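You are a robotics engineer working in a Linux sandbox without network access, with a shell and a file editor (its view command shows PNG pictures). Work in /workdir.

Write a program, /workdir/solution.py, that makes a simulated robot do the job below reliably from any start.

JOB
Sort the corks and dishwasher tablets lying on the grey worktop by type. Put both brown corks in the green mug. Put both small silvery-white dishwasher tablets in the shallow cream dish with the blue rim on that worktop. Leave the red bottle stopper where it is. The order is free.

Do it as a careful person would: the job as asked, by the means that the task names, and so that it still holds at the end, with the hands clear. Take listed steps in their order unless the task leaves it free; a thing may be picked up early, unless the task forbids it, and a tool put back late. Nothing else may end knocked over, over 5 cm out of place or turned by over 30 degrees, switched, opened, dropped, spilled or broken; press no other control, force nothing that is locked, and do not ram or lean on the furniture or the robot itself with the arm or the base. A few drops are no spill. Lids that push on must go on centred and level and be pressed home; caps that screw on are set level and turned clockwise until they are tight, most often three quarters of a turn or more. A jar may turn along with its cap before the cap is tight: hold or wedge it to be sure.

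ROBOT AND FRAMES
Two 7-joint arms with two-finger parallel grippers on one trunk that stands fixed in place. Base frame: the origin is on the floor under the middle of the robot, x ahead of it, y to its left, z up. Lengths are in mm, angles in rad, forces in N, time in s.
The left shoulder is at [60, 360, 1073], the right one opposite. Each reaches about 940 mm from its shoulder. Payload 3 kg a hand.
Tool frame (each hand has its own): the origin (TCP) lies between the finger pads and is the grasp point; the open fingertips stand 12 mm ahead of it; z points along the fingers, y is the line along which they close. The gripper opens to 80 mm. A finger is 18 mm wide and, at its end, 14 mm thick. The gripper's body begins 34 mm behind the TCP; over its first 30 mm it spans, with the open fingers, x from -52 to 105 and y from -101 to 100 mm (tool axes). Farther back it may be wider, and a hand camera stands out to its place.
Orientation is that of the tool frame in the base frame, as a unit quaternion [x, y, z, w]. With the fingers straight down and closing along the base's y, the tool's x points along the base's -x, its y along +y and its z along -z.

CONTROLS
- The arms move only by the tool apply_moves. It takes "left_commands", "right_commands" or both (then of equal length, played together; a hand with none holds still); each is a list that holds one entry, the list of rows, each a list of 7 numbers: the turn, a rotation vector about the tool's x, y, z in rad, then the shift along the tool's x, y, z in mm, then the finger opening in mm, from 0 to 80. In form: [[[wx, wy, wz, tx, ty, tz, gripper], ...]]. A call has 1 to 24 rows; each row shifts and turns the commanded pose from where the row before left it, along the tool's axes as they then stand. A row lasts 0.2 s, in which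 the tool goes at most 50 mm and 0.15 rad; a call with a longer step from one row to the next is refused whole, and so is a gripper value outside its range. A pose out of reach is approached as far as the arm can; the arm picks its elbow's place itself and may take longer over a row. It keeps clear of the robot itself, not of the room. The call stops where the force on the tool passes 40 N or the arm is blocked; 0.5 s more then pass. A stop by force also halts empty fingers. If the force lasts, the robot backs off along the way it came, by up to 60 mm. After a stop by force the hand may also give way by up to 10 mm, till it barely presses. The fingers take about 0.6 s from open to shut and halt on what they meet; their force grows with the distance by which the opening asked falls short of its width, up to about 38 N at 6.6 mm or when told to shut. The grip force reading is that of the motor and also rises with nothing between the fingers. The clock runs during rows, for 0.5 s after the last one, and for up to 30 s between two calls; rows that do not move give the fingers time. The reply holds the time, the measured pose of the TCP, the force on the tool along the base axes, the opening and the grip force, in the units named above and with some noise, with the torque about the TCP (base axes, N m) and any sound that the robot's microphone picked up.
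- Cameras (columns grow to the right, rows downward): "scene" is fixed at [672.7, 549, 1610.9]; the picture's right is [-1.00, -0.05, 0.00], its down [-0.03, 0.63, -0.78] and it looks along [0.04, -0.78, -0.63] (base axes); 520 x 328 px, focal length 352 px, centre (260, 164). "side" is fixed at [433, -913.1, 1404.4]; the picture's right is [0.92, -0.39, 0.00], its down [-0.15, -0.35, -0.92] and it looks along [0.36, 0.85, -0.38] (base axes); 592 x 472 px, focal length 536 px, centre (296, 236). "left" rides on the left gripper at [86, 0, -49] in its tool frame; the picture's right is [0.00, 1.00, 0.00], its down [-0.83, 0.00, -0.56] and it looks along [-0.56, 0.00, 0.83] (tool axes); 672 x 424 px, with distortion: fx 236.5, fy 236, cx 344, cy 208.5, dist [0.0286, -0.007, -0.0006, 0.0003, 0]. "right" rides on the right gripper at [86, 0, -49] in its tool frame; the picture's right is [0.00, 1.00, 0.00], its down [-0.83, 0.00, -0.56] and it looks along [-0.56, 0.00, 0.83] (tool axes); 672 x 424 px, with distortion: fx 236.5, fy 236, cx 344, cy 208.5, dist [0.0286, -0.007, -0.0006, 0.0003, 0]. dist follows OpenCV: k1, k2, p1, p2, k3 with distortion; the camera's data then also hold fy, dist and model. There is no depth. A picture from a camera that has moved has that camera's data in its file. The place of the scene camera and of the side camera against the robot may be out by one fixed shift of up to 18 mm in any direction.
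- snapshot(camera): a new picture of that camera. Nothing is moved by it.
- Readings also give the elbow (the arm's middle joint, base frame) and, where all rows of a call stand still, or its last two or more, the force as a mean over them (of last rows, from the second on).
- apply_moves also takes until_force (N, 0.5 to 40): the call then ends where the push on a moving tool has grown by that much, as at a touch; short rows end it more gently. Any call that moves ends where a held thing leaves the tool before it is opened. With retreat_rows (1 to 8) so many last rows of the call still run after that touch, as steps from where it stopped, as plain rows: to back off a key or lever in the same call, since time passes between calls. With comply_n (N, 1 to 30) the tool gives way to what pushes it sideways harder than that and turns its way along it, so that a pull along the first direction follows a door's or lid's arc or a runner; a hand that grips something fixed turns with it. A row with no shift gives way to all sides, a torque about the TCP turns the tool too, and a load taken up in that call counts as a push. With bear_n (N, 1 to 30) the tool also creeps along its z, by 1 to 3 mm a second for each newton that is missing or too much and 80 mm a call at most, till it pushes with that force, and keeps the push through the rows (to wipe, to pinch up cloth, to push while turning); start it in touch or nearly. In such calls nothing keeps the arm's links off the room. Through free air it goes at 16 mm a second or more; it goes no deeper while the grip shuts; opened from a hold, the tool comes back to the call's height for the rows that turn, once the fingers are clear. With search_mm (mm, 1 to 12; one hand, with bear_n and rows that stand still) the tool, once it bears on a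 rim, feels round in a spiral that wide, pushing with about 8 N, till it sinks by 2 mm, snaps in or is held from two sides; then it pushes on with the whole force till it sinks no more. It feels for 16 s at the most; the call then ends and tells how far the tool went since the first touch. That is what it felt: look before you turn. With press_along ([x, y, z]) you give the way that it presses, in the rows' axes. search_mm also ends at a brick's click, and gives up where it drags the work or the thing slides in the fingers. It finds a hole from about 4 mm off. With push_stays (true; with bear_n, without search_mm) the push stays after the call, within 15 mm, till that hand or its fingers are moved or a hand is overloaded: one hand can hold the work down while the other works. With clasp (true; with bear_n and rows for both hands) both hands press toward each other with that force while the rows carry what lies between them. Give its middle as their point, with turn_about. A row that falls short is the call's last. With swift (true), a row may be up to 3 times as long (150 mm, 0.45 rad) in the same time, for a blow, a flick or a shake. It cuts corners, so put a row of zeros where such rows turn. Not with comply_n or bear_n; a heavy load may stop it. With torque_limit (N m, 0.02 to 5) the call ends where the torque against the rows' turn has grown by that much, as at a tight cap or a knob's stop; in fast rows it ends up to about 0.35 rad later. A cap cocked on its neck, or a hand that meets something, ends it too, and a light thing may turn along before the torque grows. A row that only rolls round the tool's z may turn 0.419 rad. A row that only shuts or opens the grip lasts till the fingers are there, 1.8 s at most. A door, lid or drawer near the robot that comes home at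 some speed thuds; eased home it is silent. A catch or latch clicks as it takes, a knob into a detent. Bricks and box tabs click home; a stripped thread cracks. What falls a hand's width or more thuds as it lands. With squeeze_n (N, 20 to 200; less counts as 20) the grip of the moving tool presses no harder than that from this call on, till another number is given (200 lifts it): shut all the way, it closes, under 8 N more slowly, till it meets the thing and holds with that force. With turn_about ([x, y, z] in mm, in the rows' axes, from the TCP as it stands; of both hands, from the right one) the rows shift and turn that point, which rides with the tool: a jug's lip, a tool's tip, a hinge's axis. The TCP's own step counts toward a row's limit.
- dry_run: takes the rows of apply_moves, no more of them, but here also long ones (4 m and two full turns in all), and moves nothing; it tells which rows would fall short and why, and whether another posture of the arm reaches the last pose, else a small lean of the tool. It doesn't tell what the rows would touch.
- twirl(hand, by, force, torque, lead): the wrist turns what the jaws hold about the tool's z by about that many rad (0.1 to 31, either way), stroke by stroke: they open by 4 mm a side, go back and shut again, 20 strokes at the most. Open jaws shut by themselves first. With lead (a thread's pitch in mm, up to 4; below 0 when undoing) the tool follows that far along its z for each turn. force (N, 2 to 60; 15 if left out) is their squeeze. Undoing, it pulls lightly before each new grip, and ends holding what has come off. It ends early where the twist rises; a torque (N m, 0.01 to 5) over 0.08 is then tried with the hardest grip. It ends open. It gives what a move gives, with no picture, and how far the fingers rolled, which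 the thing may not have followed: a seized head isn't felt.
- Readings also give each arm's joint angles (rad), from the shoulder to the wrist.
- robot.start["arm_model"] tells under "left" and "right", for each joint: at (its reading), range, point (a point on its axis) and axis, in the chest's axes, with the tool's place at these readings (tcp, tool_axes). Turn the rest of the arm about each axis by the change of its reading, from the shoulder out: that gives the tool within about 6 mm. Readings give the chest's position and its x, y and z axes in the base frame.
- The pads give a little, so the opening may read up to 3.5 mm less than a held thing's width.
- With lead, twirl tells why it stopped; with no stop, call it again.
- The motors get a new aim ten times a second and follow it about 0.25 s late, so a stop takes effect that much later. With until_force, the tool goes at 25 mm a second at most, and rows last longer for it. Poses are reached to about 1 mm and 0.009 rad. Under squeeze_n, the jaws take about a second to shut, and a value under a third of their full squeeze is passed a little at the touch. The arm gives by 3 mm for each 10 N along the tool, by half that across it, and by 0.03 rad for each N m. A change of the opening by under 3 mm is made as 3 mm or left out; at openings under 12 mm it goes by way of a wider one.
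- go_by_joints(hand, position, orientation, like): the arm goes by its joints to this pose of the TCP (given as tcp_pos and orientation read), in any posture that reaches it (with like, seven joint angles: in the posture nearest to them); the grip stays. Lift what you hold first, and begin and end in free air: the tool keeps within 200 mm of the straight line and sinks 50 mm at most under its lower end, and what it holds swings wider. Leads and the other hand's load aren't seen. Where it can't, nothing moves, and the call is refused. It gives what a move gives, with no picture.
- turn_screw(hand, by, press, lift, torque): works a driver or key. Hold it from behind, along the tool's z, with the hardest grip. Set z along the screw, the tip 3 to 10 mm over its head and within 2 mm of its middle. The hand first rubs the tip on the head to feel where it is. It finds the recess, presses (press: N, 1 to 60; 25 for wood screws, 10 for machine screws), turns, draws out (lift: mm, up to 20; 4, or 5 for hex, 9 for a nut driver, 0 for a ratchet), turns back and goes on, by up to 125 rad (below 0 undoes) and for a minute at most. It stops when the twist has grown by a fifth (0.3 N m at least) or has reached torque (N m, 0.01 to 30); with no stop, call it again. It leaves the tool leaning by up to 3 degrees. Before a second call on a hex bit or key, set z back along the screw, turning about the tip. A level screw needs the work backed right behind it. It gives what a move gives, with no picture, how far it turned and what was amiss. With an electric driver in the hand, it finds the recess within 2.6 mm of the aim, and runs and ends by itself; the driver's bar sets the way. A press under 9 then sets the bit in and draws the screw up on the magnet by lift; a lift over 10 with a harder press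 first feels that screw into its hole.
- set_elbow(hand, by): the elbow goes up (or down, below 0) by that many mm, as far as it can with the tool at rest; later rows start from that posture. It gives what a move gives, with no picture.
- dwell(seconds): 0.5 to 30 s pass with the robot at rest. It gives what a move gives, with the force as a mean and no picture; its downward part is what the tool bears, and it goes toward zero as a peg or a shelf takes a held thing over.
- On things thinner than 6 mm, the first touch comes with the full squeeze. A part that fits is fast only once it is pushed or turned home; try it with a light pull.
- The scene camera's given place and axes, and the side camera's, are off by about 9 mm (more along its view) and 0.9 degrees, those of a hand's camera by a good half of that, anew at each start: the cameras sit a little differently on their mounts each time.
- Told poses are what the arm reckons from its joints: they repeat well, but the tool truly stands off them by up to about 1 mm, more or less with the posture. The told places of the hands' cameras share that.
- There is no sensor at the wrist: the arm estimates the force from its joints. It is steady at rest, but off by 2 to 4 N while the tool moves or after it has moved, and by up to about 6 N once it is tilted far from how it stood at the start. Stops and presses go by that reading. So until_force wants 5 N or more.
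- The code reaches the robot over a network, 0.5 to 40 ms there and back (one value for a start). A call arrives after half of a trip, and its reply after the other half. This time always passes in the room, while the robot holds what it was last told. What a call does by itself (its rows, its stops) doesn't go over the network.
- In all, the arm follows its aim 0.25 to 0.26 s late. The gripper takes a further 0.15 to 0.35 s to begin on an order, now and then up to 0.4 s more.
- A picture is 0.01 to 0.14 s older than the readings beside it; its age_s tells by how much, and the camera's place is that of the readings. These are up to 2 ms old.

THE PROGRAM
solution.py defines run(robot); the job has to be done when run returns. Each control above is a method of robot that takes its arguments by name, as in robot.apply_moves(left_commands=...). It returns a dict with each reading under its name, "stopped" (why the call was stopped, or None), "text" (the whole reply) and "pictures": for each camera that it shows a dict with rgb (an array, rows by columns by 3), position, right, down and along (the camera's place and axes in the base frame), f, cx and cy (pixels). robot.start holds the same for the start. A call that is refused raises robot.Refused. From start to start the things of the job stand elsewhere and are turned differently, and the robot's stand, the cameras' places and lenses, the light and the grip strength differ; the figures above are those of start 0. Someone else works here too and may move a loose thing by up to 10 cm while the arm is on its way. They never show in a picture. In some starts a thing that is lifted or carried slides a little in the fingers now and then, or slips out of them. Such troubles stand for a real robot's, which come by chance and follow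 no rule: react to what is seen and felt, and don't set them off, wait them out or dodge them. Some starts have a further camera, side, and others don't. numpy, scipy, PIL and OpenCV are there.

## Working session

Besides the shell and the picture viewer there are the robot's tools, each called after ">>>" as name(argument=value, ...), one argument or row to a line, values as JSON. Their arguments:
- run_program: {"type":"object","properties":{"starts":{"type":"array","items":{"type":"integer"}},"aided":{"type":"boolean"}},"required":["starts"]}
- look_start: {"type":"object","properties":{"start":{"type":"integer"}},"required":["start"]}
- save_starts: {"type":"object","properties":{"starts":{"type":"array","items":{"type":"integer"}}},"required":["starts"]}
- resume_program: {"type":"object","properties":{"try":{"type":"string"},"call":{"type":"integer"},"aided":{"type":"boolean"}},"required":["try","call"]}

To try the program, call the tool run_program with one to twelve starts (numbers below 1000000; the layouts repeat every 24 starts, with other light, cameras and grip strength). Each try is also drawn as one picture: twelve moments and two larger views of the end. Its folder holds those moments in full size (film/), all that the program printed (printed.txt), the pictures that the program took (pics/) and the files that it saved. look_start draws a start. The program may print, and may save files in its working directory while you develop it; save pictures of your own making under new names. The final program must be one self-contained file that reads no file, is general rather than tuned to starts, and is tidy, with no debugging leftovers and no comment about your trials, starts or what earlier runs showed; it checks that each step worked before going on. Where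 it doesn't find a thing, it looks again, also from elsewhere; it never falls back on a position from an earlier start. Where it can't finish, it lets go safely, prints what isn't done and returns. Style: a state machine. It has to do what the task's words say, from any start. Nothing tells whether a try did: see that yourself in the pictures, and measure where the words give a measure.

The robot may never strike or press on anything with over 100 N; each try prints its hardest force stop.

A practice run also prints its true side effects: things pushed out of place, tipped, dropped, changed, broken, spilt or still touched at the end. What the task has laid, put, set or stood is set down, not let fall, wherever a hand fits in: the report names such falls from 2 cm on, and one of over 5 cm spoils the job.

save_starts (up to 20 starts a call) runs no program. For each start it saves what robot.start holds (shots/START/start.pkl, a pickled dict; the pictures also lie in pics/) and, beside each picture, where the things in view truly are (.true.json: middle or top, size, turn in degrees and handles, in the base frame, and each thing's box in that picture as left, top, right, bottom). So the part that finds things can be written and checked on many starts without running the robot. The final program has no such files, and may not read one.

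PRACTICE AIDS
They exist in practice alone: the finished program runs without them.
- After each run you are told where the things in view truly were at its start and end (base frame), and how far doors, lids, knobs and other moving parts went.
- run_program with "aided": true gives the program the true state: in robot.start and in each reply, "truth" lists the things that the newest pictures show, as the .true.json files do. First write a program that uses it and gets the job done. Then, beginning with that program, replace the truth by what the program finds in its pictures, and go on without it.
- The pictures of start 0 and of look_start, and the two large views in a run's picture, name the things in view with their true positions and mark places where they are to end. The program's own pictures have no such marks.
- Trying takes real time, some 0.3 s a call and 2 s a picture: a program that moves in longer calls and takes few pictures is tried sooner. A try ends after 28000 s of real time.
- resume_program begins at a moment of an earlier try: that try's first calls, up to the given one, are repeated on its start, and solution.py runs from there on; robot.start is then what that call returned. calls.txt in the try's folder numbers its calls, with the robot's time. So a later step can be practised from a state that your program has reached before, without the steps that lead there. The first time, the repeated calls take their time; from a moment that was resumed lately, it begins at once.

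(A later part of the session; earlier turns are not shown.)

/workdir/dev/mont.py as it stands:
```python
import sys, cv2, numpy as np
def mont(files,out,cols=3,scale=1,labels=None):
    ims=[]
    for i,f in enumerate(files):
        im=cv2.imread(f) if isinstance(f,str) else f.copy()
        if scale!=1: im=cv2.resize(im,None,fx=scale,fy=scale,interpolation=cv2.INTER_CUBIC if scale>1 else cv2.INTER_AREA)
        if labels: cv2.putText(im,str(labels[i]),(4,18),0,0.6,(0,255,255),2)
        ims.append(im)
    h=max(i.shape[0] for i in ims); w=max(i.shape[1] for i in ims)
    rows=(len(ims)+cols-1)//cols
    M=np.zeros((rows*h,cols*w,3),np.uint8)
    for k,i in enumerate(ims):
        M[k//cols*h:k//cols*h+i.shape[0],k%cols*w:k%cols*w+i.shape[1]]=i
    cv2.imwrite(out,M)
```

View /workdir/out/side0.png

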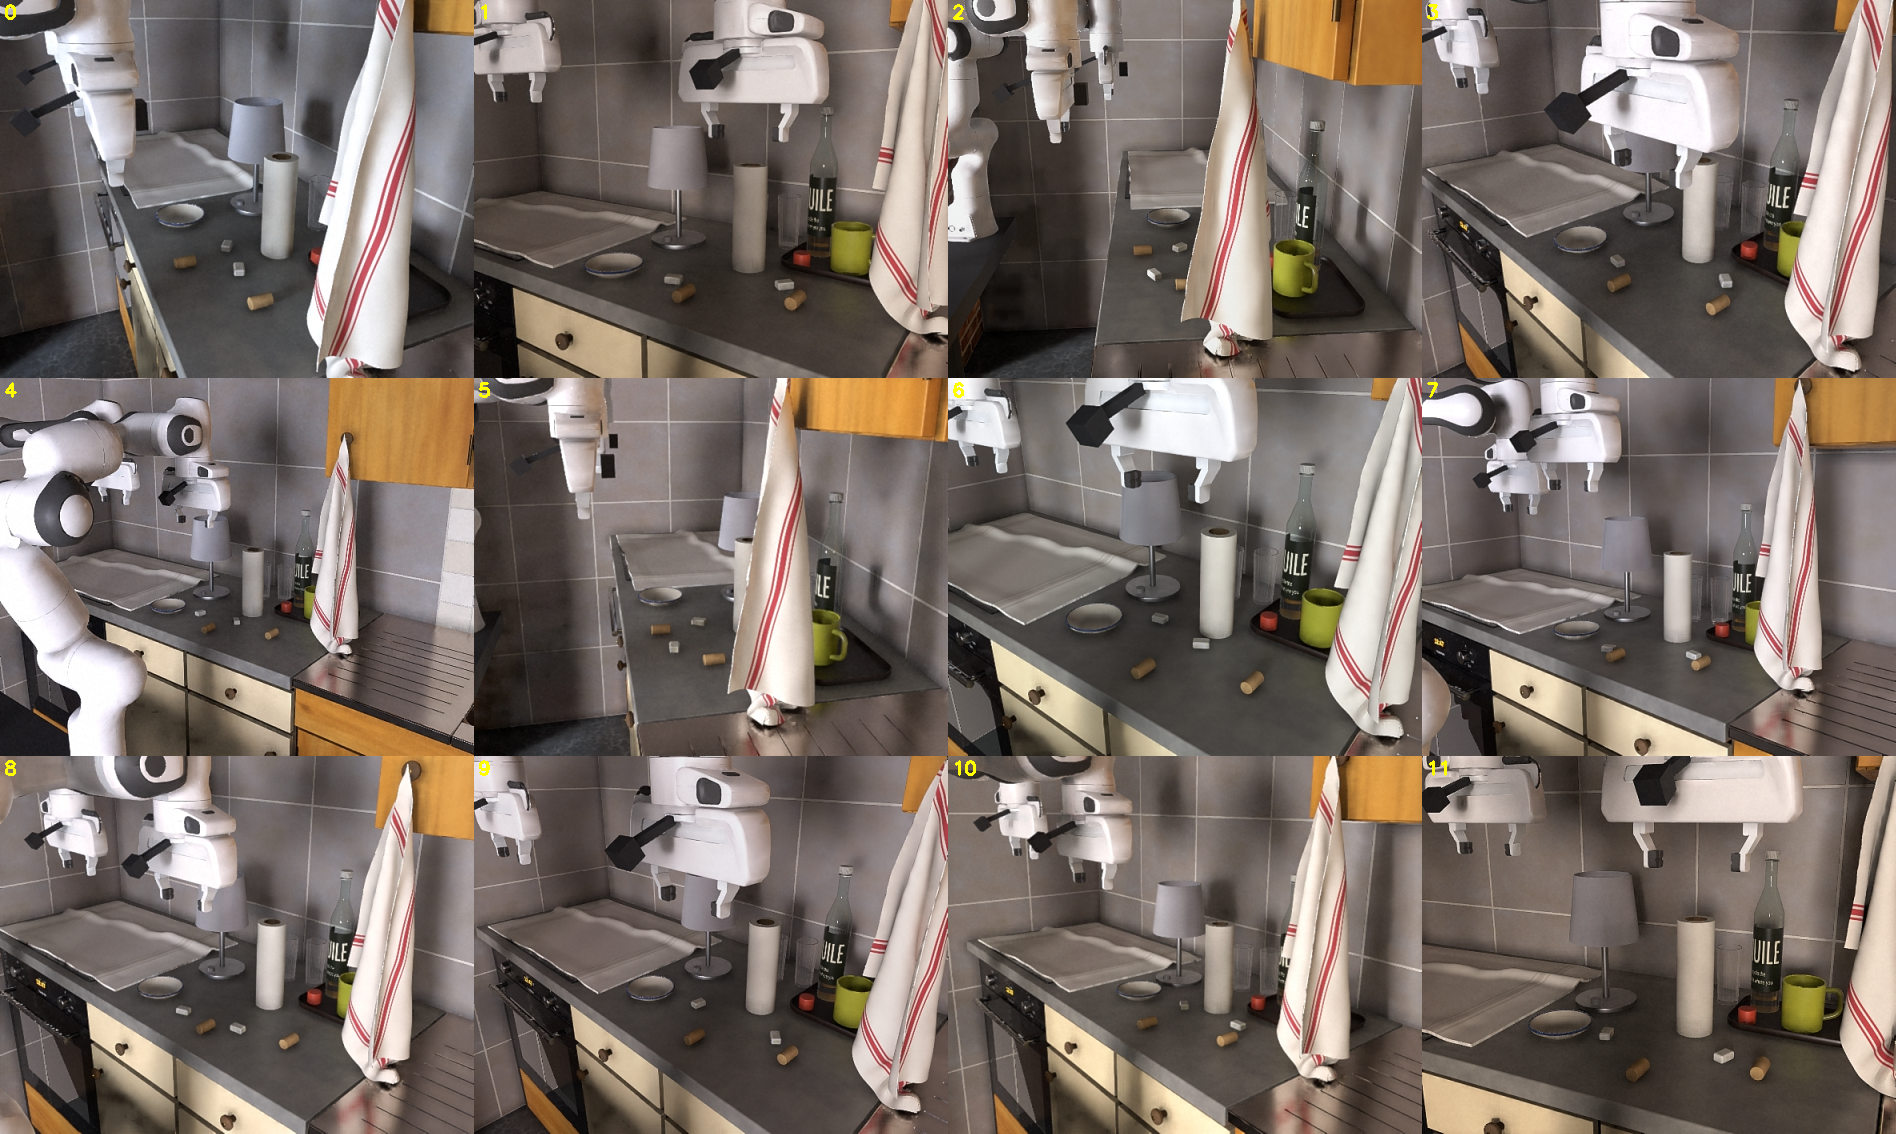

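View /workdir/out/right0.png

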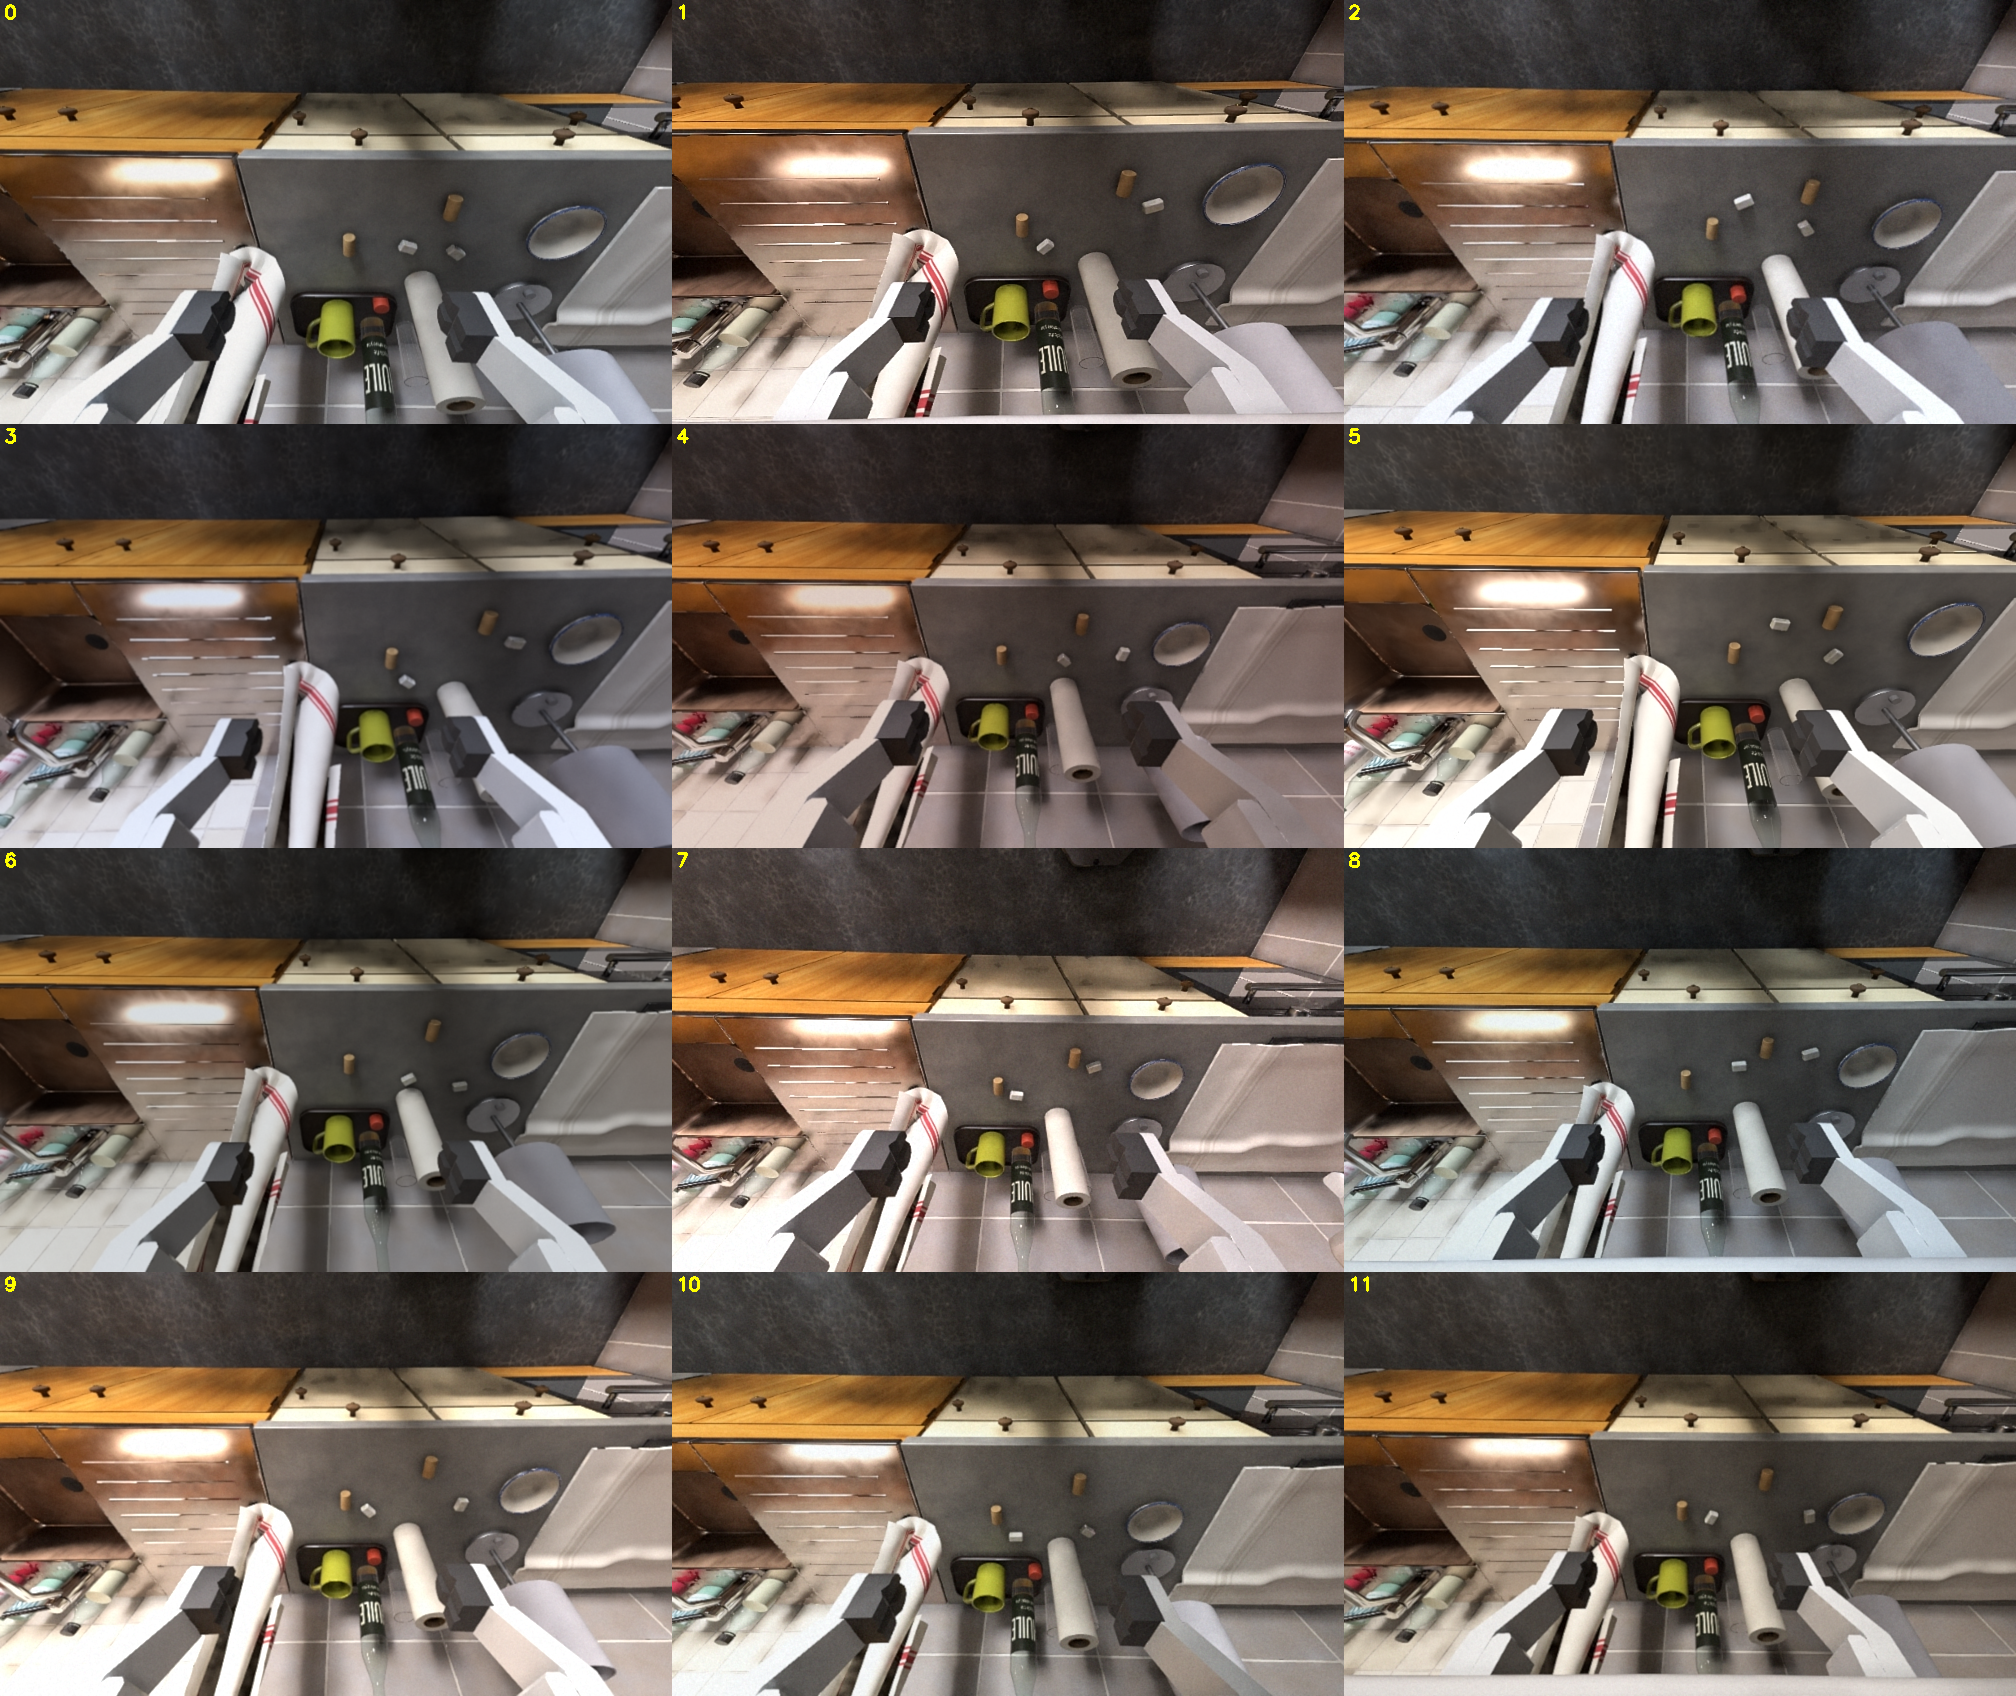

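View /workdir/out/scene0.png

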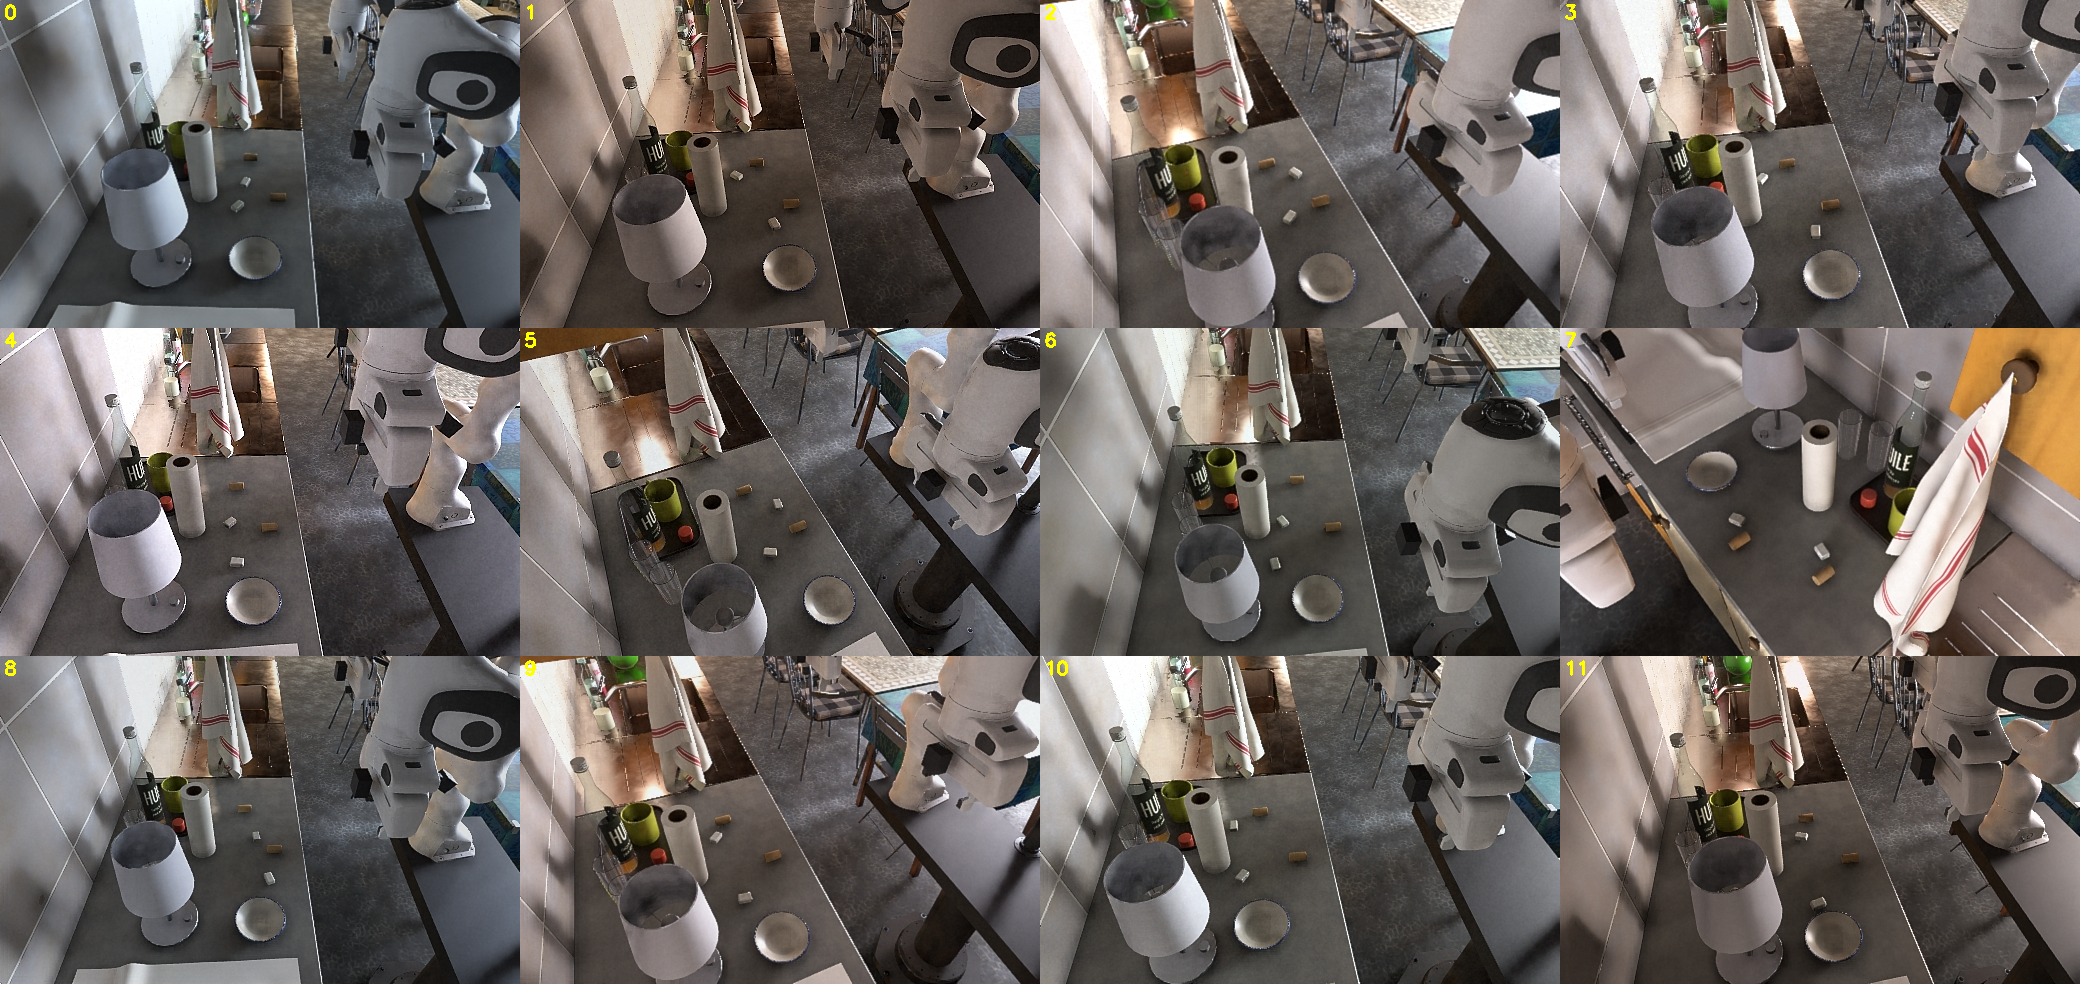

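```bash
cd /workdir; cat > dev/cams.py <<'E'
import pickle, numpy as np
from scipy.spatial.transform import Rotation as R
np.set_printoptions(precision=3,suppress=True,linewidth=200)
for s in range(24):
    st=pickle.load(open(f'shots/{s}/start.pkl','rb'))
    for h in ['right','left'][:1 if s>3 else 2]:
        p=st['pictures'][h]; Rt=R.from_quat(st[h+'_orientation']).as_matrix()
        print(s,h,Rt.T@(p['position']-st[h+'_tcp_pos']),Rt.T@p['along'],p['rgb'].shape,p['f'],p.get('fy'),p['cx'],p['cy'],p.get('dist'), '| scene',st['pictures']['scene']['position'],st['pictures']['scene']['f'])
E
python3 dev/cams.py
python3 -c "
import cv2,sys
sys.path.insert(0,'dev')
from mont import mont
a=cv2.imread('shots/3/pics/000_side.png')[0:260,130:430]
b=cv2.imread('shots/0/pics/000_side.png')[0:260,0:300]
c=cv2.imread('shots/5/pics/000_side.png')[0:260,0:300]
d=cv2.imread('shots/2/pics/000_side.png')[0:260,0:300]
mont([a,b,c,d],'out/hand.png',2,2.5)
"
```

```text
0 right [ 85.801  -0.431 -48.501] [-0.561 -0.001  0.828] (424, 672, 3) 236.5 236.0 344.0 208.5 [ 0.029 -0.007 -0.001  0.     0.   ] | scene [ 672.7  549.  1610.9] 351.6
0 left [ 85.801  -0.273 -49.372] [-0.562 -0.     0.827] (424, 672, 3) 236.5 236.0 344.0 208.5 [ 0.029 -0.007 -0.001  0.     0.   ] | scene [ 672.7  549.  1610.9] 351.6
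1 right [ 85.5   0.2 -48.6] [-0.562  0.     0.827] (424, 672, 3) 236.5 236.0 344.0 208.5 [ 0.029 -0.007 -0.001  0.     0.   ] | scene [ 722.8  526.6 1640.5] 363.9
1 left [ 85.6     0.031 -49.401] [-0.563  0.     0.827] (424, 672, 3) 236.5 236.0 344.0 208.5 [ 0.029 -0.007 -0.001  0.     0.   ] | scene [ 722.8  526.6 1640.5] 363.9
2 right [ 86.    0.2 -48.7] [-0.563  0.001  0.827] (424, 672, 3) 236.5 236.0 344.0 208.5 [ 0.029 -0.007 -0.001  0.     0.   ] | scene [ 923.1  389.1 1696.3] 393.0
2 left [ 85.9   0.1 -49.3] [-0.563  0.     0.826] (424, 672, 3) 236.5 236.0 344.0 208.5 [ 0.029 -0.007 -0.001  0.     0.   ] | scene [ 923.1  389.1 1696.3] 393.0
3 right [ 85.696  -0.571 -48.529] [-0.563  0.001  0.826] (424, 672, 3) 236.5 236.0 344.0 208.5 [ 0.029 -0.007 -0.001  0.     0.   ] | scene [ 798.5  447.4 1652.1] 382.2
3 left [ 86.001  -0.472 -49.272] [-0.562 -0.     0.827] (424, 672, 3) 236.5 236.0 344.0 208.5 [ 0.029 -0.007 -0.001  0.     0.   ] | scene [ 798.5  447.4 1652.1] 382.2
4 right [ 85.2     0.243 -48.8  ] [-0.563 -0.001  0.826] (424, 672, 3) 236.5 236.0 344.0 208.5 [ 0.029 -0.007 -0.001  0.     0.   ] | scene [ 705.6  544.6 1623.4] 358.2
5 right [ 86.297  -0.5   -48.528] [-0.563  0.     0.826] (424, 672, 3) 236.5 236.0 344.0 208.5 [ 0.029 -0.007 -0.001  0.     0.   ] | scene [ 922.2  338.  1795.9] 382.9
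6 right [ 86.4   0.4 -48.9] [-0.562 -0.     0.827] (424, 672, 3) 236.5 236.0 344.0 208.5 [ 0.029 -0.007 -0.001  0.     0.   ] | scene [ 760.1  356.2 1770.9] 367.7
7 right [ 85.495   0.346 -48.76 ] [-0.564  0.001  0.826] (424, 672, 3) 236.5 236.0 344.0 208.5 [ 0.029 -0.007 -0.001  0.     0.   ] | scene [ 449.8 -685.7 1770.4] 450.6
8 right [ 86.403   0.5   -48.573] [-0.562 -0.     0.827] (424, 672, 3) 236.5 236.0 344.0 208.5 [ 0.029 -0.007 -0.001  0.     0.   ] | scene [ 687.3  464.9 1685.5] 346.5
9 right [ 85.8   0.  -48.6] [-0.562  0.001  0.827] (424, 672, 3) 236.5 236.0 344.0 208.5 [ 0.029 -0.007 -0.001  0.     0.   ] | scene [ 918.8  469.9 1710. ] 371.3
10 right [ 85.6   0.  -48.7] [-0.563  0.001  0.826] (424, 672, 3) 236.5 236.0 344.0 208.5 [ 0.029 -0.007 -0.001  0.     0.   ] | scene [ 727.1  457.4 1685.2] 371.9
11 right [ 85.9  -0.2 -48.8] [-0.561 -0.001  0.828] (424, 672, 3) 236.5 236.0 344.0 208.5 [ 0.029 -0.007 -0.001  0.     0.   ] | scene [ 836.7  445.  1651.7] 374.5
12 right [ 85.5  -0.3 -48.7] [-0.561 -0.     0.828] (424, 672, 3) 236.5 236.0 344.0 208.5 [ 0.029 -0.007 -0.001  0.     0.   ] | scene [ 646.8  534.5 1617.3] 351.2
13 right [ 85.3  -0.1 -48.7] [-0.562  0.001  0.827] (424, 672, 3) 236.5 236.0 344.0 208.5 [ 0.029 -0.007 -0.001  0.     0.   ] | scene [ 626.8  558.3 1631. ] 344.5
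14 right [ 86.5   0.6 -48.5] [-0.563  0.     0.827] (424, 672, 3) 236.5 236.0 344.0 208.5 [ 0.029 -0.007 -0.001  0.     0.   ] | scene [ 687.4  517.4 1679. ] 349.8
15 right [ 85.6  -0.2 -48.8] [-0.563 -0.001  0.826] (424, 672, 3) 236.5 236.0 344.0 208.5 [ 0.029 -0.007 -0.001  0.     0.   ] | scene [  91.4 -598.8 1514.8] 450.6
16 right [ 86.5   0.5 -48.6] [-0.561  0.002  0.828] (424, 672, 3) 236.5 236.0 344.0 208.5 [ 0.029 -0.007 -0.001  0.     0.   ] | scene [ 735.5 -945.  1541.6] 416.7
17 right [ 86.198  -0.528 -48.428] [-0.563  0.     0.827] (424, 672, 3) 236.5 236.0 344.0 208.5 [ 0.029 -0.007 -0.001  0.     0.   ] | scene [ 805.   495.4 1665.2] 379.6
18 right [ 85.7  -0.1 -48.6] [-0.562 -0.002  0.827] (424, 672, 3) 236.5 236.0 344.0 208.5 [ 0.029 -0.007 -0.001  0.     0.   ] | scene [ 637.8  409.5 1719.8] 337.1
19 right [ 85.6  -0.2 -48.5] [-0.564 -0.     0.826] (424, 672, 3) 236.5 236.0 344.0 208.5 [ 0.029 -0.007 -0.001  0.     0.   ] | scene [ 931.2  418.3 1745.5] 408.7
20 right [ 86.5   0.1 -48.7] [-0.562  0.001  0.827] (424, 672, 3) 236.5 236.0 344.0 208.5 [ 0.029 -0.007 -0.001  0.     0.   ] | scene [ 912.4  495.4 1672.7] 387.4
21 right [ 85.698   0.616 -48.901] [-0.561  0.     0.828] (424, 672, 3) 236.5 236.0 344.0 208.5 [ 0.029 -0.007 -0.001  0.     0.   ] | scene [ 932.1  342.5 1785.3] 432.8
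22 right [ 85.6   0.5 -48.8] [-0.562  0.     0.827] (424, 672, 3) 236.5 236.0 344.0 208.5 [ 0.029 -0.007 -0.001  0.     0.   ] | scene [ -60.  -794.3 1790.3] 450.6
23 right [ 85.7   0.6 -49. ] [-0.564 -0.001  0.826] (424, 672, 3) 236.5 236.0 344.0 208.5 [ 0.029 -0.007 -0.001  0.     0.   ] | scene [ 703.5  519.9 1648.7] 359.1
```

View /workdir/out/hand.png

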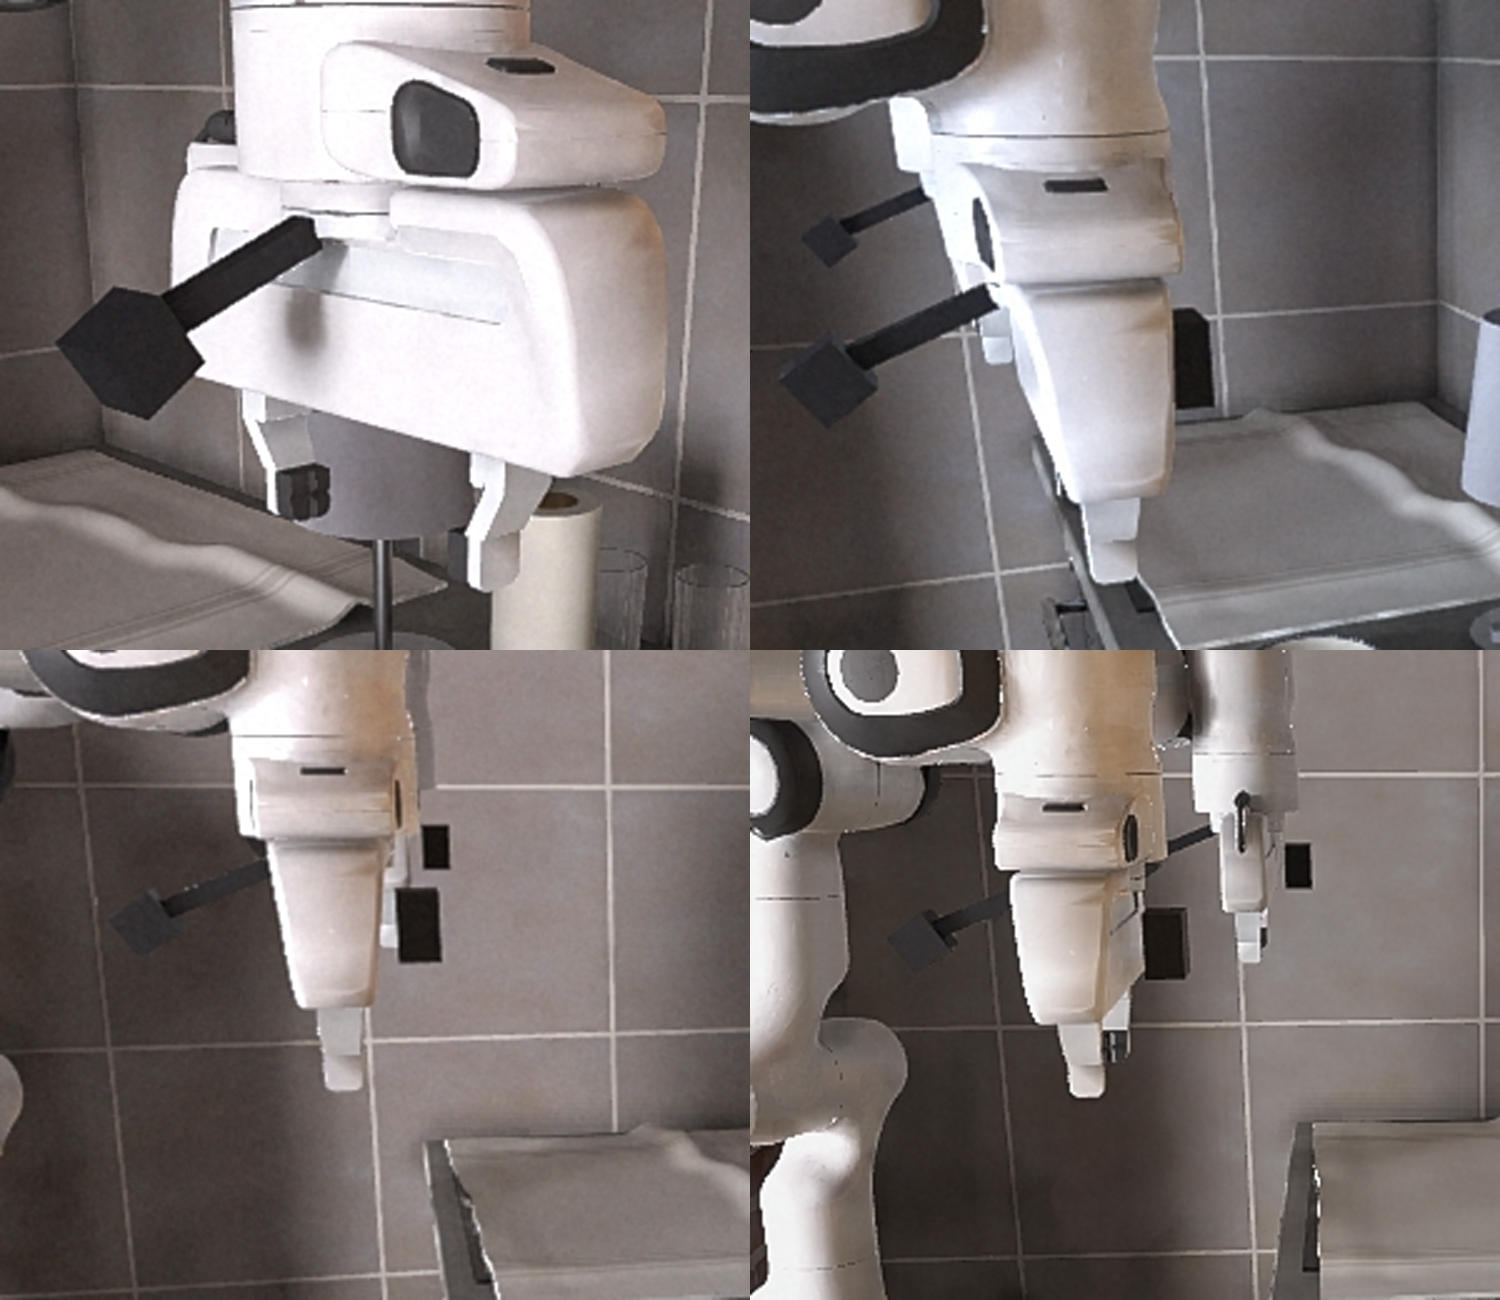

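```bash
cd /workdir; cat > dev/base.py <<'E'
import numpy as np, pickle, time, math
from scipy.spatial.transform import Rotation as Rot
np.set_printoptions(precision=2,suppress=True,linewidth=200)
DOWN=np.diag([-1.,1.,-1.])
def ori(yaw=0,lean=0,roll=0,spin=0):
    return Rot.from_euler('z',yaw,degrees=True).as_matrix()@Rot.from_euler('y',-lean,degrees=True).as_matrix()@Rot.from_euler('x',roll,degrees=True).as_matrix()@DOWN@Rot.from_euler('z',spin,degrees=True).as_matrix()
class X:
    def __init__(s,robot):
        s.r=robot; s.last=robot.start; s.grip={h:robot.start[h+'_width'] for h in ('left','right')}; s.log=[]
    def pose(s,h):
        return np.array(s.last[h+'_tcp_pos']),Rot.from_quat(s.last[h+'_orientation']).as_matrix()
    def rows(s,h,way,grip,step=40,turn=.13):
        p,R=s.pose(h); out=[]
        for q,Q in way:
            q=np.array(q,float); w=Rot.from_matrix(R.T@Q).as_rotvec()
            n=max(1,math.ceil(np.linalg.norm(q-p)/step),math.ceil(np.linalg.norm(w)/turn))
            d=(q-p)/n
            for i in range(n):
                out.append([*map(float,w/n),*map(float,R.T@d),float(grip)]); R=R@Rot.from_rotvec(w/n).as_matrix()
            p=q
        return out
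    def go(s,h,p,R,grip=None,step=40,**kw):
        if grip is not None: s.grip[h]=grip
        rows=s.rows(h,[(p,R)],s.grip[h],step)
        for i in range(0,len(rows),24):
            t=time.time()
            s.last=s.r.apply_moves(**{h+'_commands':[rows[i:i+24]]},**kw)
            q,Q=s.pose(h)
            print('go',h,np.array(p),'err',q-p,np.degrees(Rot.from_matrix(Q@R.T).as_rotvec()),s.last['stopped'],'F',s.last[h+'_ft_force'],'w',s.last[h+'_width'],s.last[h+'_grip_force'],'t',s.last['time'],list(s.last['pictures']),'%.1fs'%(time.time()-t))
            if s.last['stopped']: break
        return s.last
    def fingers(s,h,w,n=5,**kw):
        s.grip[h]=w
        s.last=s.r.apply_moves(**{h+'_commands':[[[0,0,0,0,0,0,w]]*n]},**kw)
        print('fingers',w,s.last[h+'_width'],s.last[h+'_grip_force'],s.last['time'])
    def snap(s,c,tag=''):
        t=time.time()
        r=s.r.snapshot(camera=c)
        d=dict(r); d['pictures']={k:dict(v) for k,v in r['pictures'].items()}; d['tag']=tag; d['state']={k:v for k,v in s.last.items() if k!='pictures'}
        s.log.append(d); print('snap',c,tag,list(r.keys())[:6],'%.1fs'%(time.time()-t)); return r
    def save(s):
        pickle.dump(s.log,open('log.pkl','wb'))
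E
cat dev/base.py > solution.py; cat >> solution.py <<'E'
def run(robot):
    x=X(robot)
    r=x.go('right',[520,-300,1250],ori(0,0))
    print(r['text']); print(r.keys())
    r=x.snap('right','a'); print(r['text'])
    x.go('left',[480,200,1200],ori(0,0))
    x.go('right',[600,-200,1150],ori(0,-15)); x.snap('right','b')
    x.go('right',[600,-280,1150],ori(40,0)); x.snap('right','c')
    x.go('right',[600,-100,1150],ori(-40,0)); x.snap('right','d')
    x.fingers('right',40); x.snap('right','e')
    x.fingers('right',0); x.snap('right','f')
    print(robot.dry_run(right_commands=[x.rows('right',[([950,-355,1000],ori(0,30))],80,1000,3)]))
    x.go('right',[500,-120,1150],ori(0,0),80)
    x.go('left',[500,110,1230],ori(-90,60)); x.snap('left','g')
    x.go('right',[500,-140,1150],ori(-90,0),80); x.snap('left','h')
    x.save()
E
```

```text
(no output)
```

>>> run_program(
  starts=[0],
  aided=true,
)

```text
start 0: the program ran to its end; ended at 20 s after 19 calls; force stops 0; side effects: none; picture: runs/003_start0/film.png
truly, at the start (base frame, mm): cork middle [638.0, -150.0, 902.0], turned -90.0 degrees; mug middle [956.0, -373.0, 942.0], turned -70.0 degrees; cork middle [728.0, -330.0, 902.0], turned -90.0 degrees; dishwasher detergent tablet middle [749.0, -114.0, 897.0], turned -126.0 degrees; dishwasher tablet dish middle [690.0, 61.0, 902.0], turned -113.0 degrees; dishwasher detergent tablet middle [736.0, -212.0, 897.0], turned -109.0 degrees; bottle stopper middle [906.0, -252.0, 909.0], turned 100.0 degrees; tea towel middle [796.0, -507.0, 1126.0], its own corners [[759.0, -553.0, 891.0], [701.0, -553.0, 951.0], [793.0, -503.0, 1495.0], [761.0, -441.0, 1111.0]], 8% lying open
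truly, at the end (base frame, mm): cork middle [638.0, -150.0, 902.0], turned -90.0 degrees; mug middle [956.0, -373.0, 942.0], turned -70.0 degrees; cork middle [728.0, -330.0, 902.0], turned -90.0 degrees; dishwasher detergent tablet middle [749.0, -114.0, 897.0], turned -126.0 degrees; dishwasher tablet dish middle [690.0, 61.0, 902.0], turned -113.0 degrees; dishwasher detergent tablet middle [736.0, -212.0, 897.0], turned -109.0 degrees; bottle stopper middle [906.0, -252.0, 909.0], turned 100.0 degrees; kitchen roll middle [850.0, -165.0, 1002.0], turned -90.0 degrees
truly, parts that move: utensil drawer slides from 0 (shut) to 359 (open) mm: 0 at the start, 0 to 0 on the way, 0 at the end; lamp button slides from 0 (shut) to 4 (open) mm: -0 at the start, -0 to -0 on the way, -0 at the end
.7s
fingers 0 0.0 29.3 12.1
snap right f ['stopped', 'text', 'taken', 'truth', 'pictures'] 0.8s
{'stopped': None, 'text': 'every row is in reach', 'every row is in reach': '', 'truth': [{'name': 'cork', 'centre': [638.0, -150.0, 902.0], 'size': [24.0, 24.0, 44.0], 'yaw': -90.0, 'tilt': 90, 'foot_top_z': [887.0, 916.0]}, {'name': 'mug', 'centre': [956.0, -373.0, 942.0], 'size': [121.0, 82.0, 95.0], 'yaw': -70.0, 'tilt': 0, 'foot_top_z': [894.0, 989.0], 'handles': [[975.0, -423.0, 948.0]]}, {'name': 'cork', 'centre': [728.0, -330.0, 902.0], 'size': [24.0, 24.0, 44.0], 'yaw': -90.0, 'tilt': 90, 'foot_top_z': [887.0, 916.0]}, {'name': 'dishwasher detergent tablet', 'centre': [749.0, -114.0, 897.0], 'size': [34.0, 22.0, 15.0], 'yaw': -126.0, 'tilt': 0, 'foot_top_z': [890.0, 905.0]}, {'name': 'dishwasher tablet dish', 'centre': [690.0, 61.0, 902.0], 'size': [124.0, 124.0, 23.0], 'yaw': -113.0, 'tilt': 0, 'foot_top_z': [890.0, 913.0]}, {'name': 'dishwasher detergent tablet', 'centre':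 [736.0, -212.0, 897.0], 'size': [34.0, 22.0, 15.0], 'yaw': -109.0, 'tilt': 0, 'foot_top_z': [890.0, 905.0]}, {'name': 'bottle stopper', 'centre': [906.0, -252.0, 909.0], 'size': [36.0, 36.0, 30.0], 'yaw': 100.0, 'tilt': 0, 'foot_top_z': [894.0, 924.0]}, {'name': 'kitchen roll', 'centre': [850.0, -165.0, 1002.0], 'size': [72.0, 68.0, 225.0], 'yaw': -90.0, 'tilt': 0, 'foot_top_z': [890.0, 1115.0]}, {'name': 'battery table lamp', 'centre': [909.0, 75.0, 1036.0], 'size': [156.0, 149.0, 292.0], 'yaw': -90.0, 'tilt': 0, 'foot_top_z': [890.0, 1182.0]}, {'name': 'lamp button', 'centre': [865.0, 75.0, 908.0], 'handles': [[865.0, 75.0, 914.0]], 'moves': 'slides', 'axis': [0.0, 0.0, -1.0], 'now': -0.0, 'shut_open': [0.0, 4.0]}, {'name': 'tall glass', 'centre': [1000.0, -100.0, 955.0], 'size': [56.0, 55.0, 130.0], 'yaw': -90.0, 'tilt': 0, 'foot_top_z': [890.0, 1020.0]}, {'name': 'lid', 'centre': [1010.0, -265.0, 1227.0], 'size': [30.0, 30.0, 16.0], 'yaw': -102.0, 'tilt': 0, 'foot_top_z': [1219.0, 1235.0]}], 'pictures': {}}
go right [ 500 -120 1150] err [-0.6  0.4  0.2] [ 0.34  0.   -0.23] None F [1.5, 0.2, 1.2] w 79.6 0.0 t 13.8 [] 1.0s
go left [ 500  110 1230] err [0.8 0.7 0.1] [-0.02  0.15  0.1 ] None F [0.7, 2.8, -0.7] w 80.0 0.0 t 17.3 [] 1.9s
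snap left g ['stopped', 'text', 'taken', 'truth', 'pictures'] 1.2s
go right [ 500 -140 1150] err [ 0.1  0.2 -0.3] [-0.08 -0.08  0.16] None F [-0.2, 1.0, 0.5] w 79.6 0.1 t 20.4 [] 2.1s
snap left h ['stopped', 'text', 'taken', 'truth', 'pictures'] 0.8s
```

```bash
cd /workdir; ls -R runs/003_start0 | head -60; cut -c1-400 runs/003_start0/printed.txt | head -70; cat runs/003_start0/calls.txt | cut -c1-200 | head
```

```text
runs/003_start0:
calls.txt
film
film.png
log.pkl
pics
printed.txt
solution.py

runs/003_start0/film:
00_0s.png
01_0s.png
02_5s.png
03_5s.png
04_5s.png
05_12s.png
06_12s.png
07_17s.png
08_17s.png
09_17s.png
10_20s.png
11_20s.png

runs/003_start0/pics:
000_left.json
000_left.png
000_right.json
000_right.png
000_scene.json
000_scene.png
000_side.json
000_side.png
002_right.json
002_right.png
005_right.json
005_right.png
008_right.json
008_right.png
010_right.json
010_right.png
012_right.json
012_right.png
015_right.json
015_right.png
020_left.json
020_left.png
022_left.json
022_left.png
go right [ 520 -300 1250] err [-0.2 -0.2  0. ] [0.   0.11 0.11] None F [-0.3, -1.2, 1.6] w 80.0 0.0 t 1.0 [] 0.7s
time: 1.0
left_tcp_pos: [476.2, 91.1, 1200.1]
left_orientation: [0.001, 1.0, 0.001, 0.001]
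left_ft_force: [0.2, 1.1, 0.1]
left_moment: [-0.04, -0.09, 0.06]
left_width: 80.0
left_grip_force: 0.1
left_joint angles: [0.449, -0.213, 0.113, 1.974, 0.021, 1.379, 0.553]
left_elbow: [68.0, 346.0, 1399.0]
right_tcp_pos: [519.8, -300.2, 1250.0]
right_orientation: [-0.001, 1.0, 0.0, -0.001]
right_ft_force: [-0.3, -1.2, 1.6]
right_moment: [0.06, 0.01, 0.13]
right_width: 80.0
right_grip_force: 0.0
right_joint angles: [0.084, -0.293, 0.038, 1.929, 0.01, 1.508, 0.119]
right_elbow: [46.9, -357.9, 1398.9]
right joints allow a turn about the tool's z of: [2.094, -3.84]
chest position: [-0.1, -0.3, 1073.0]
chest axes: [[1.0, 0.0, 0.0001], [0.0, 1.0, 0.0002], [-0.0001, -0.0002, 1.0]]
dict_keys(['stopped', 'text', 'time', 'left_tcp_pos', 'left_orientation', 'left_ft_force', 'left_moment', 'left_width', 'left_grip_force', 'left_joint angles', 'left_elbow', 'right_tcp_pos', 'right_orientation', 'right_ft_force', 'right_moment', 'right_width', 'right_grip_force', 'right_joint angles', 'right_elbow', "right joints allow a turn about the tool's z of", 'chest position', 'chest axes',
snap right a ['stopped', 'text', 'taken', 'truth', 'pictures'] 0.7s
taken
go left [ 480  200 1200] err [ 0.1  0.2 -0.5] [ 0.   -0.11 -0.11] None F [1.4, -1.2, -1.6] w 80.0 0.0 t 2.1 [] 0.7s
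go right [ 600 -200 1150] err [-0.9  0.4  0.3] [-0.11 -0.07  0.01] None F [-0.3, -1.0, 1.9] w 80.0 0.1 t 3.6 [] 0.9s
snap right b ['stopped', 'text', 'taken', 'truth', 'pictures'] 0.7s
go right [ 600 -280 1150] err [ 1.  -1.8 -0.3] [-0.11 -0.04 -0.23] None F [0.2, 0.8, 0.7] w 80.0 0.0 t 5.5 [] 1.2s
snap right c ['stopped', 'text', 'taken', 'truth', 'pictures'] 0.9s
go right [ 600 -100 1150] err [-0.2  0.7 -0.5] [-0.18  0.19 -0.24] None F [-1.6, -0.6, 2.0] w 80.0 0.1 t 8.2 [] 1.8s
snap right d ['stopped', 'text', 'taken', 'truth', 'pictures'] 0.7s
fingers 40 40.0 0.2 10.2
snap right e ['stopped', 'text', 'taken', 'truth', 'pictures'] 0.7s
fingers 0 0.0 29.3 12.1
snap right f ['stopped', 'text', 'taken', 'truth', 'pictures'] 0.8s
{'stopped': None, 'text': 'every row is in reach', 'every row is in reach': '', 'truth': [{'name': 'cork', 'centre': [638.0, -150.0, 902.0], 'size': [24.0, 24.0, 44.0], 'yaw': -90.0, 'tilt': 90, 'foot_top_z': [887.0, 916.0]}, {'name': 'mug', 'centre': [956.0, -373.0, 942.0], 'size': [121.0, 82.0, 95.0], 'yaw': -70.0, 'tilt': 0, 'foot_top_z': [894.0, 989.0], 'handles': [[975.0, -423.0, 948.0]]}, {'
go right [ 500 -120 1150] err [-0.6  0.4  0.2] [ 0.34  0.   -0.23] None F [1.5, 0.2, 1.2] w 79.6 0.0 t 13.8 [] 1.0s
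go left [ 500  110 1230] err [0.8 0.7 0.1] [-0.02  0.15  0.1 ] None F [0.7, 2.8, -0.7] w 80.0 0.0 t 17.3 [] 1.9s
snap left g ['stopped', 'text', 'taken', 'truth', 'pictures'] 1.2s
go right [ 500 -140 1150] err [ 0.1  0.2 -0.3] [-0.08 -0.08  0.16] None F [-0.2, 1.0, 0.5] w 79.6 0.1 t 20.4 [] 2.1s
snap left h ['stopped', 'text', 'taken', 'truth', 'pictures'] 0.8s
1 1.0 s apply_moves
2 1.0 s snapshot
3 2.1 s apply_moves
4 3.6 s apply_moves
5 3.6 s snapshot
6 5.5 s apply_moves
7 5.5 s snapshot
8 8.2 s apply_moves
9 8.2 s snapshot
10 10.2 s apply_moves
```

```bash
cd /workdir; python3 -c "
import cv2,sys,glob
sys.path.insert(0,'dev')
from mont import mont
f=sorted(glob.glob('runs/003_start0/pics/*.png'))[5:]
print(f)
mont([f[0],f[1],f[3],f[4],f[5],f[6]],'out/m.png',2,1.4)
"
```

```text
['runs/003_start0/pics/005_right.png', 'runs/003_start0/pics/008_right.png', 'runs/003_start0/pics/010_right.png', 'runs/003_start0/pics/012_right.png', 'runs/003_start0/pics/015_right.png', 'runs/003_start0/pics/020_left.png', 'runs/003_start0/pics/022_left.png']
```

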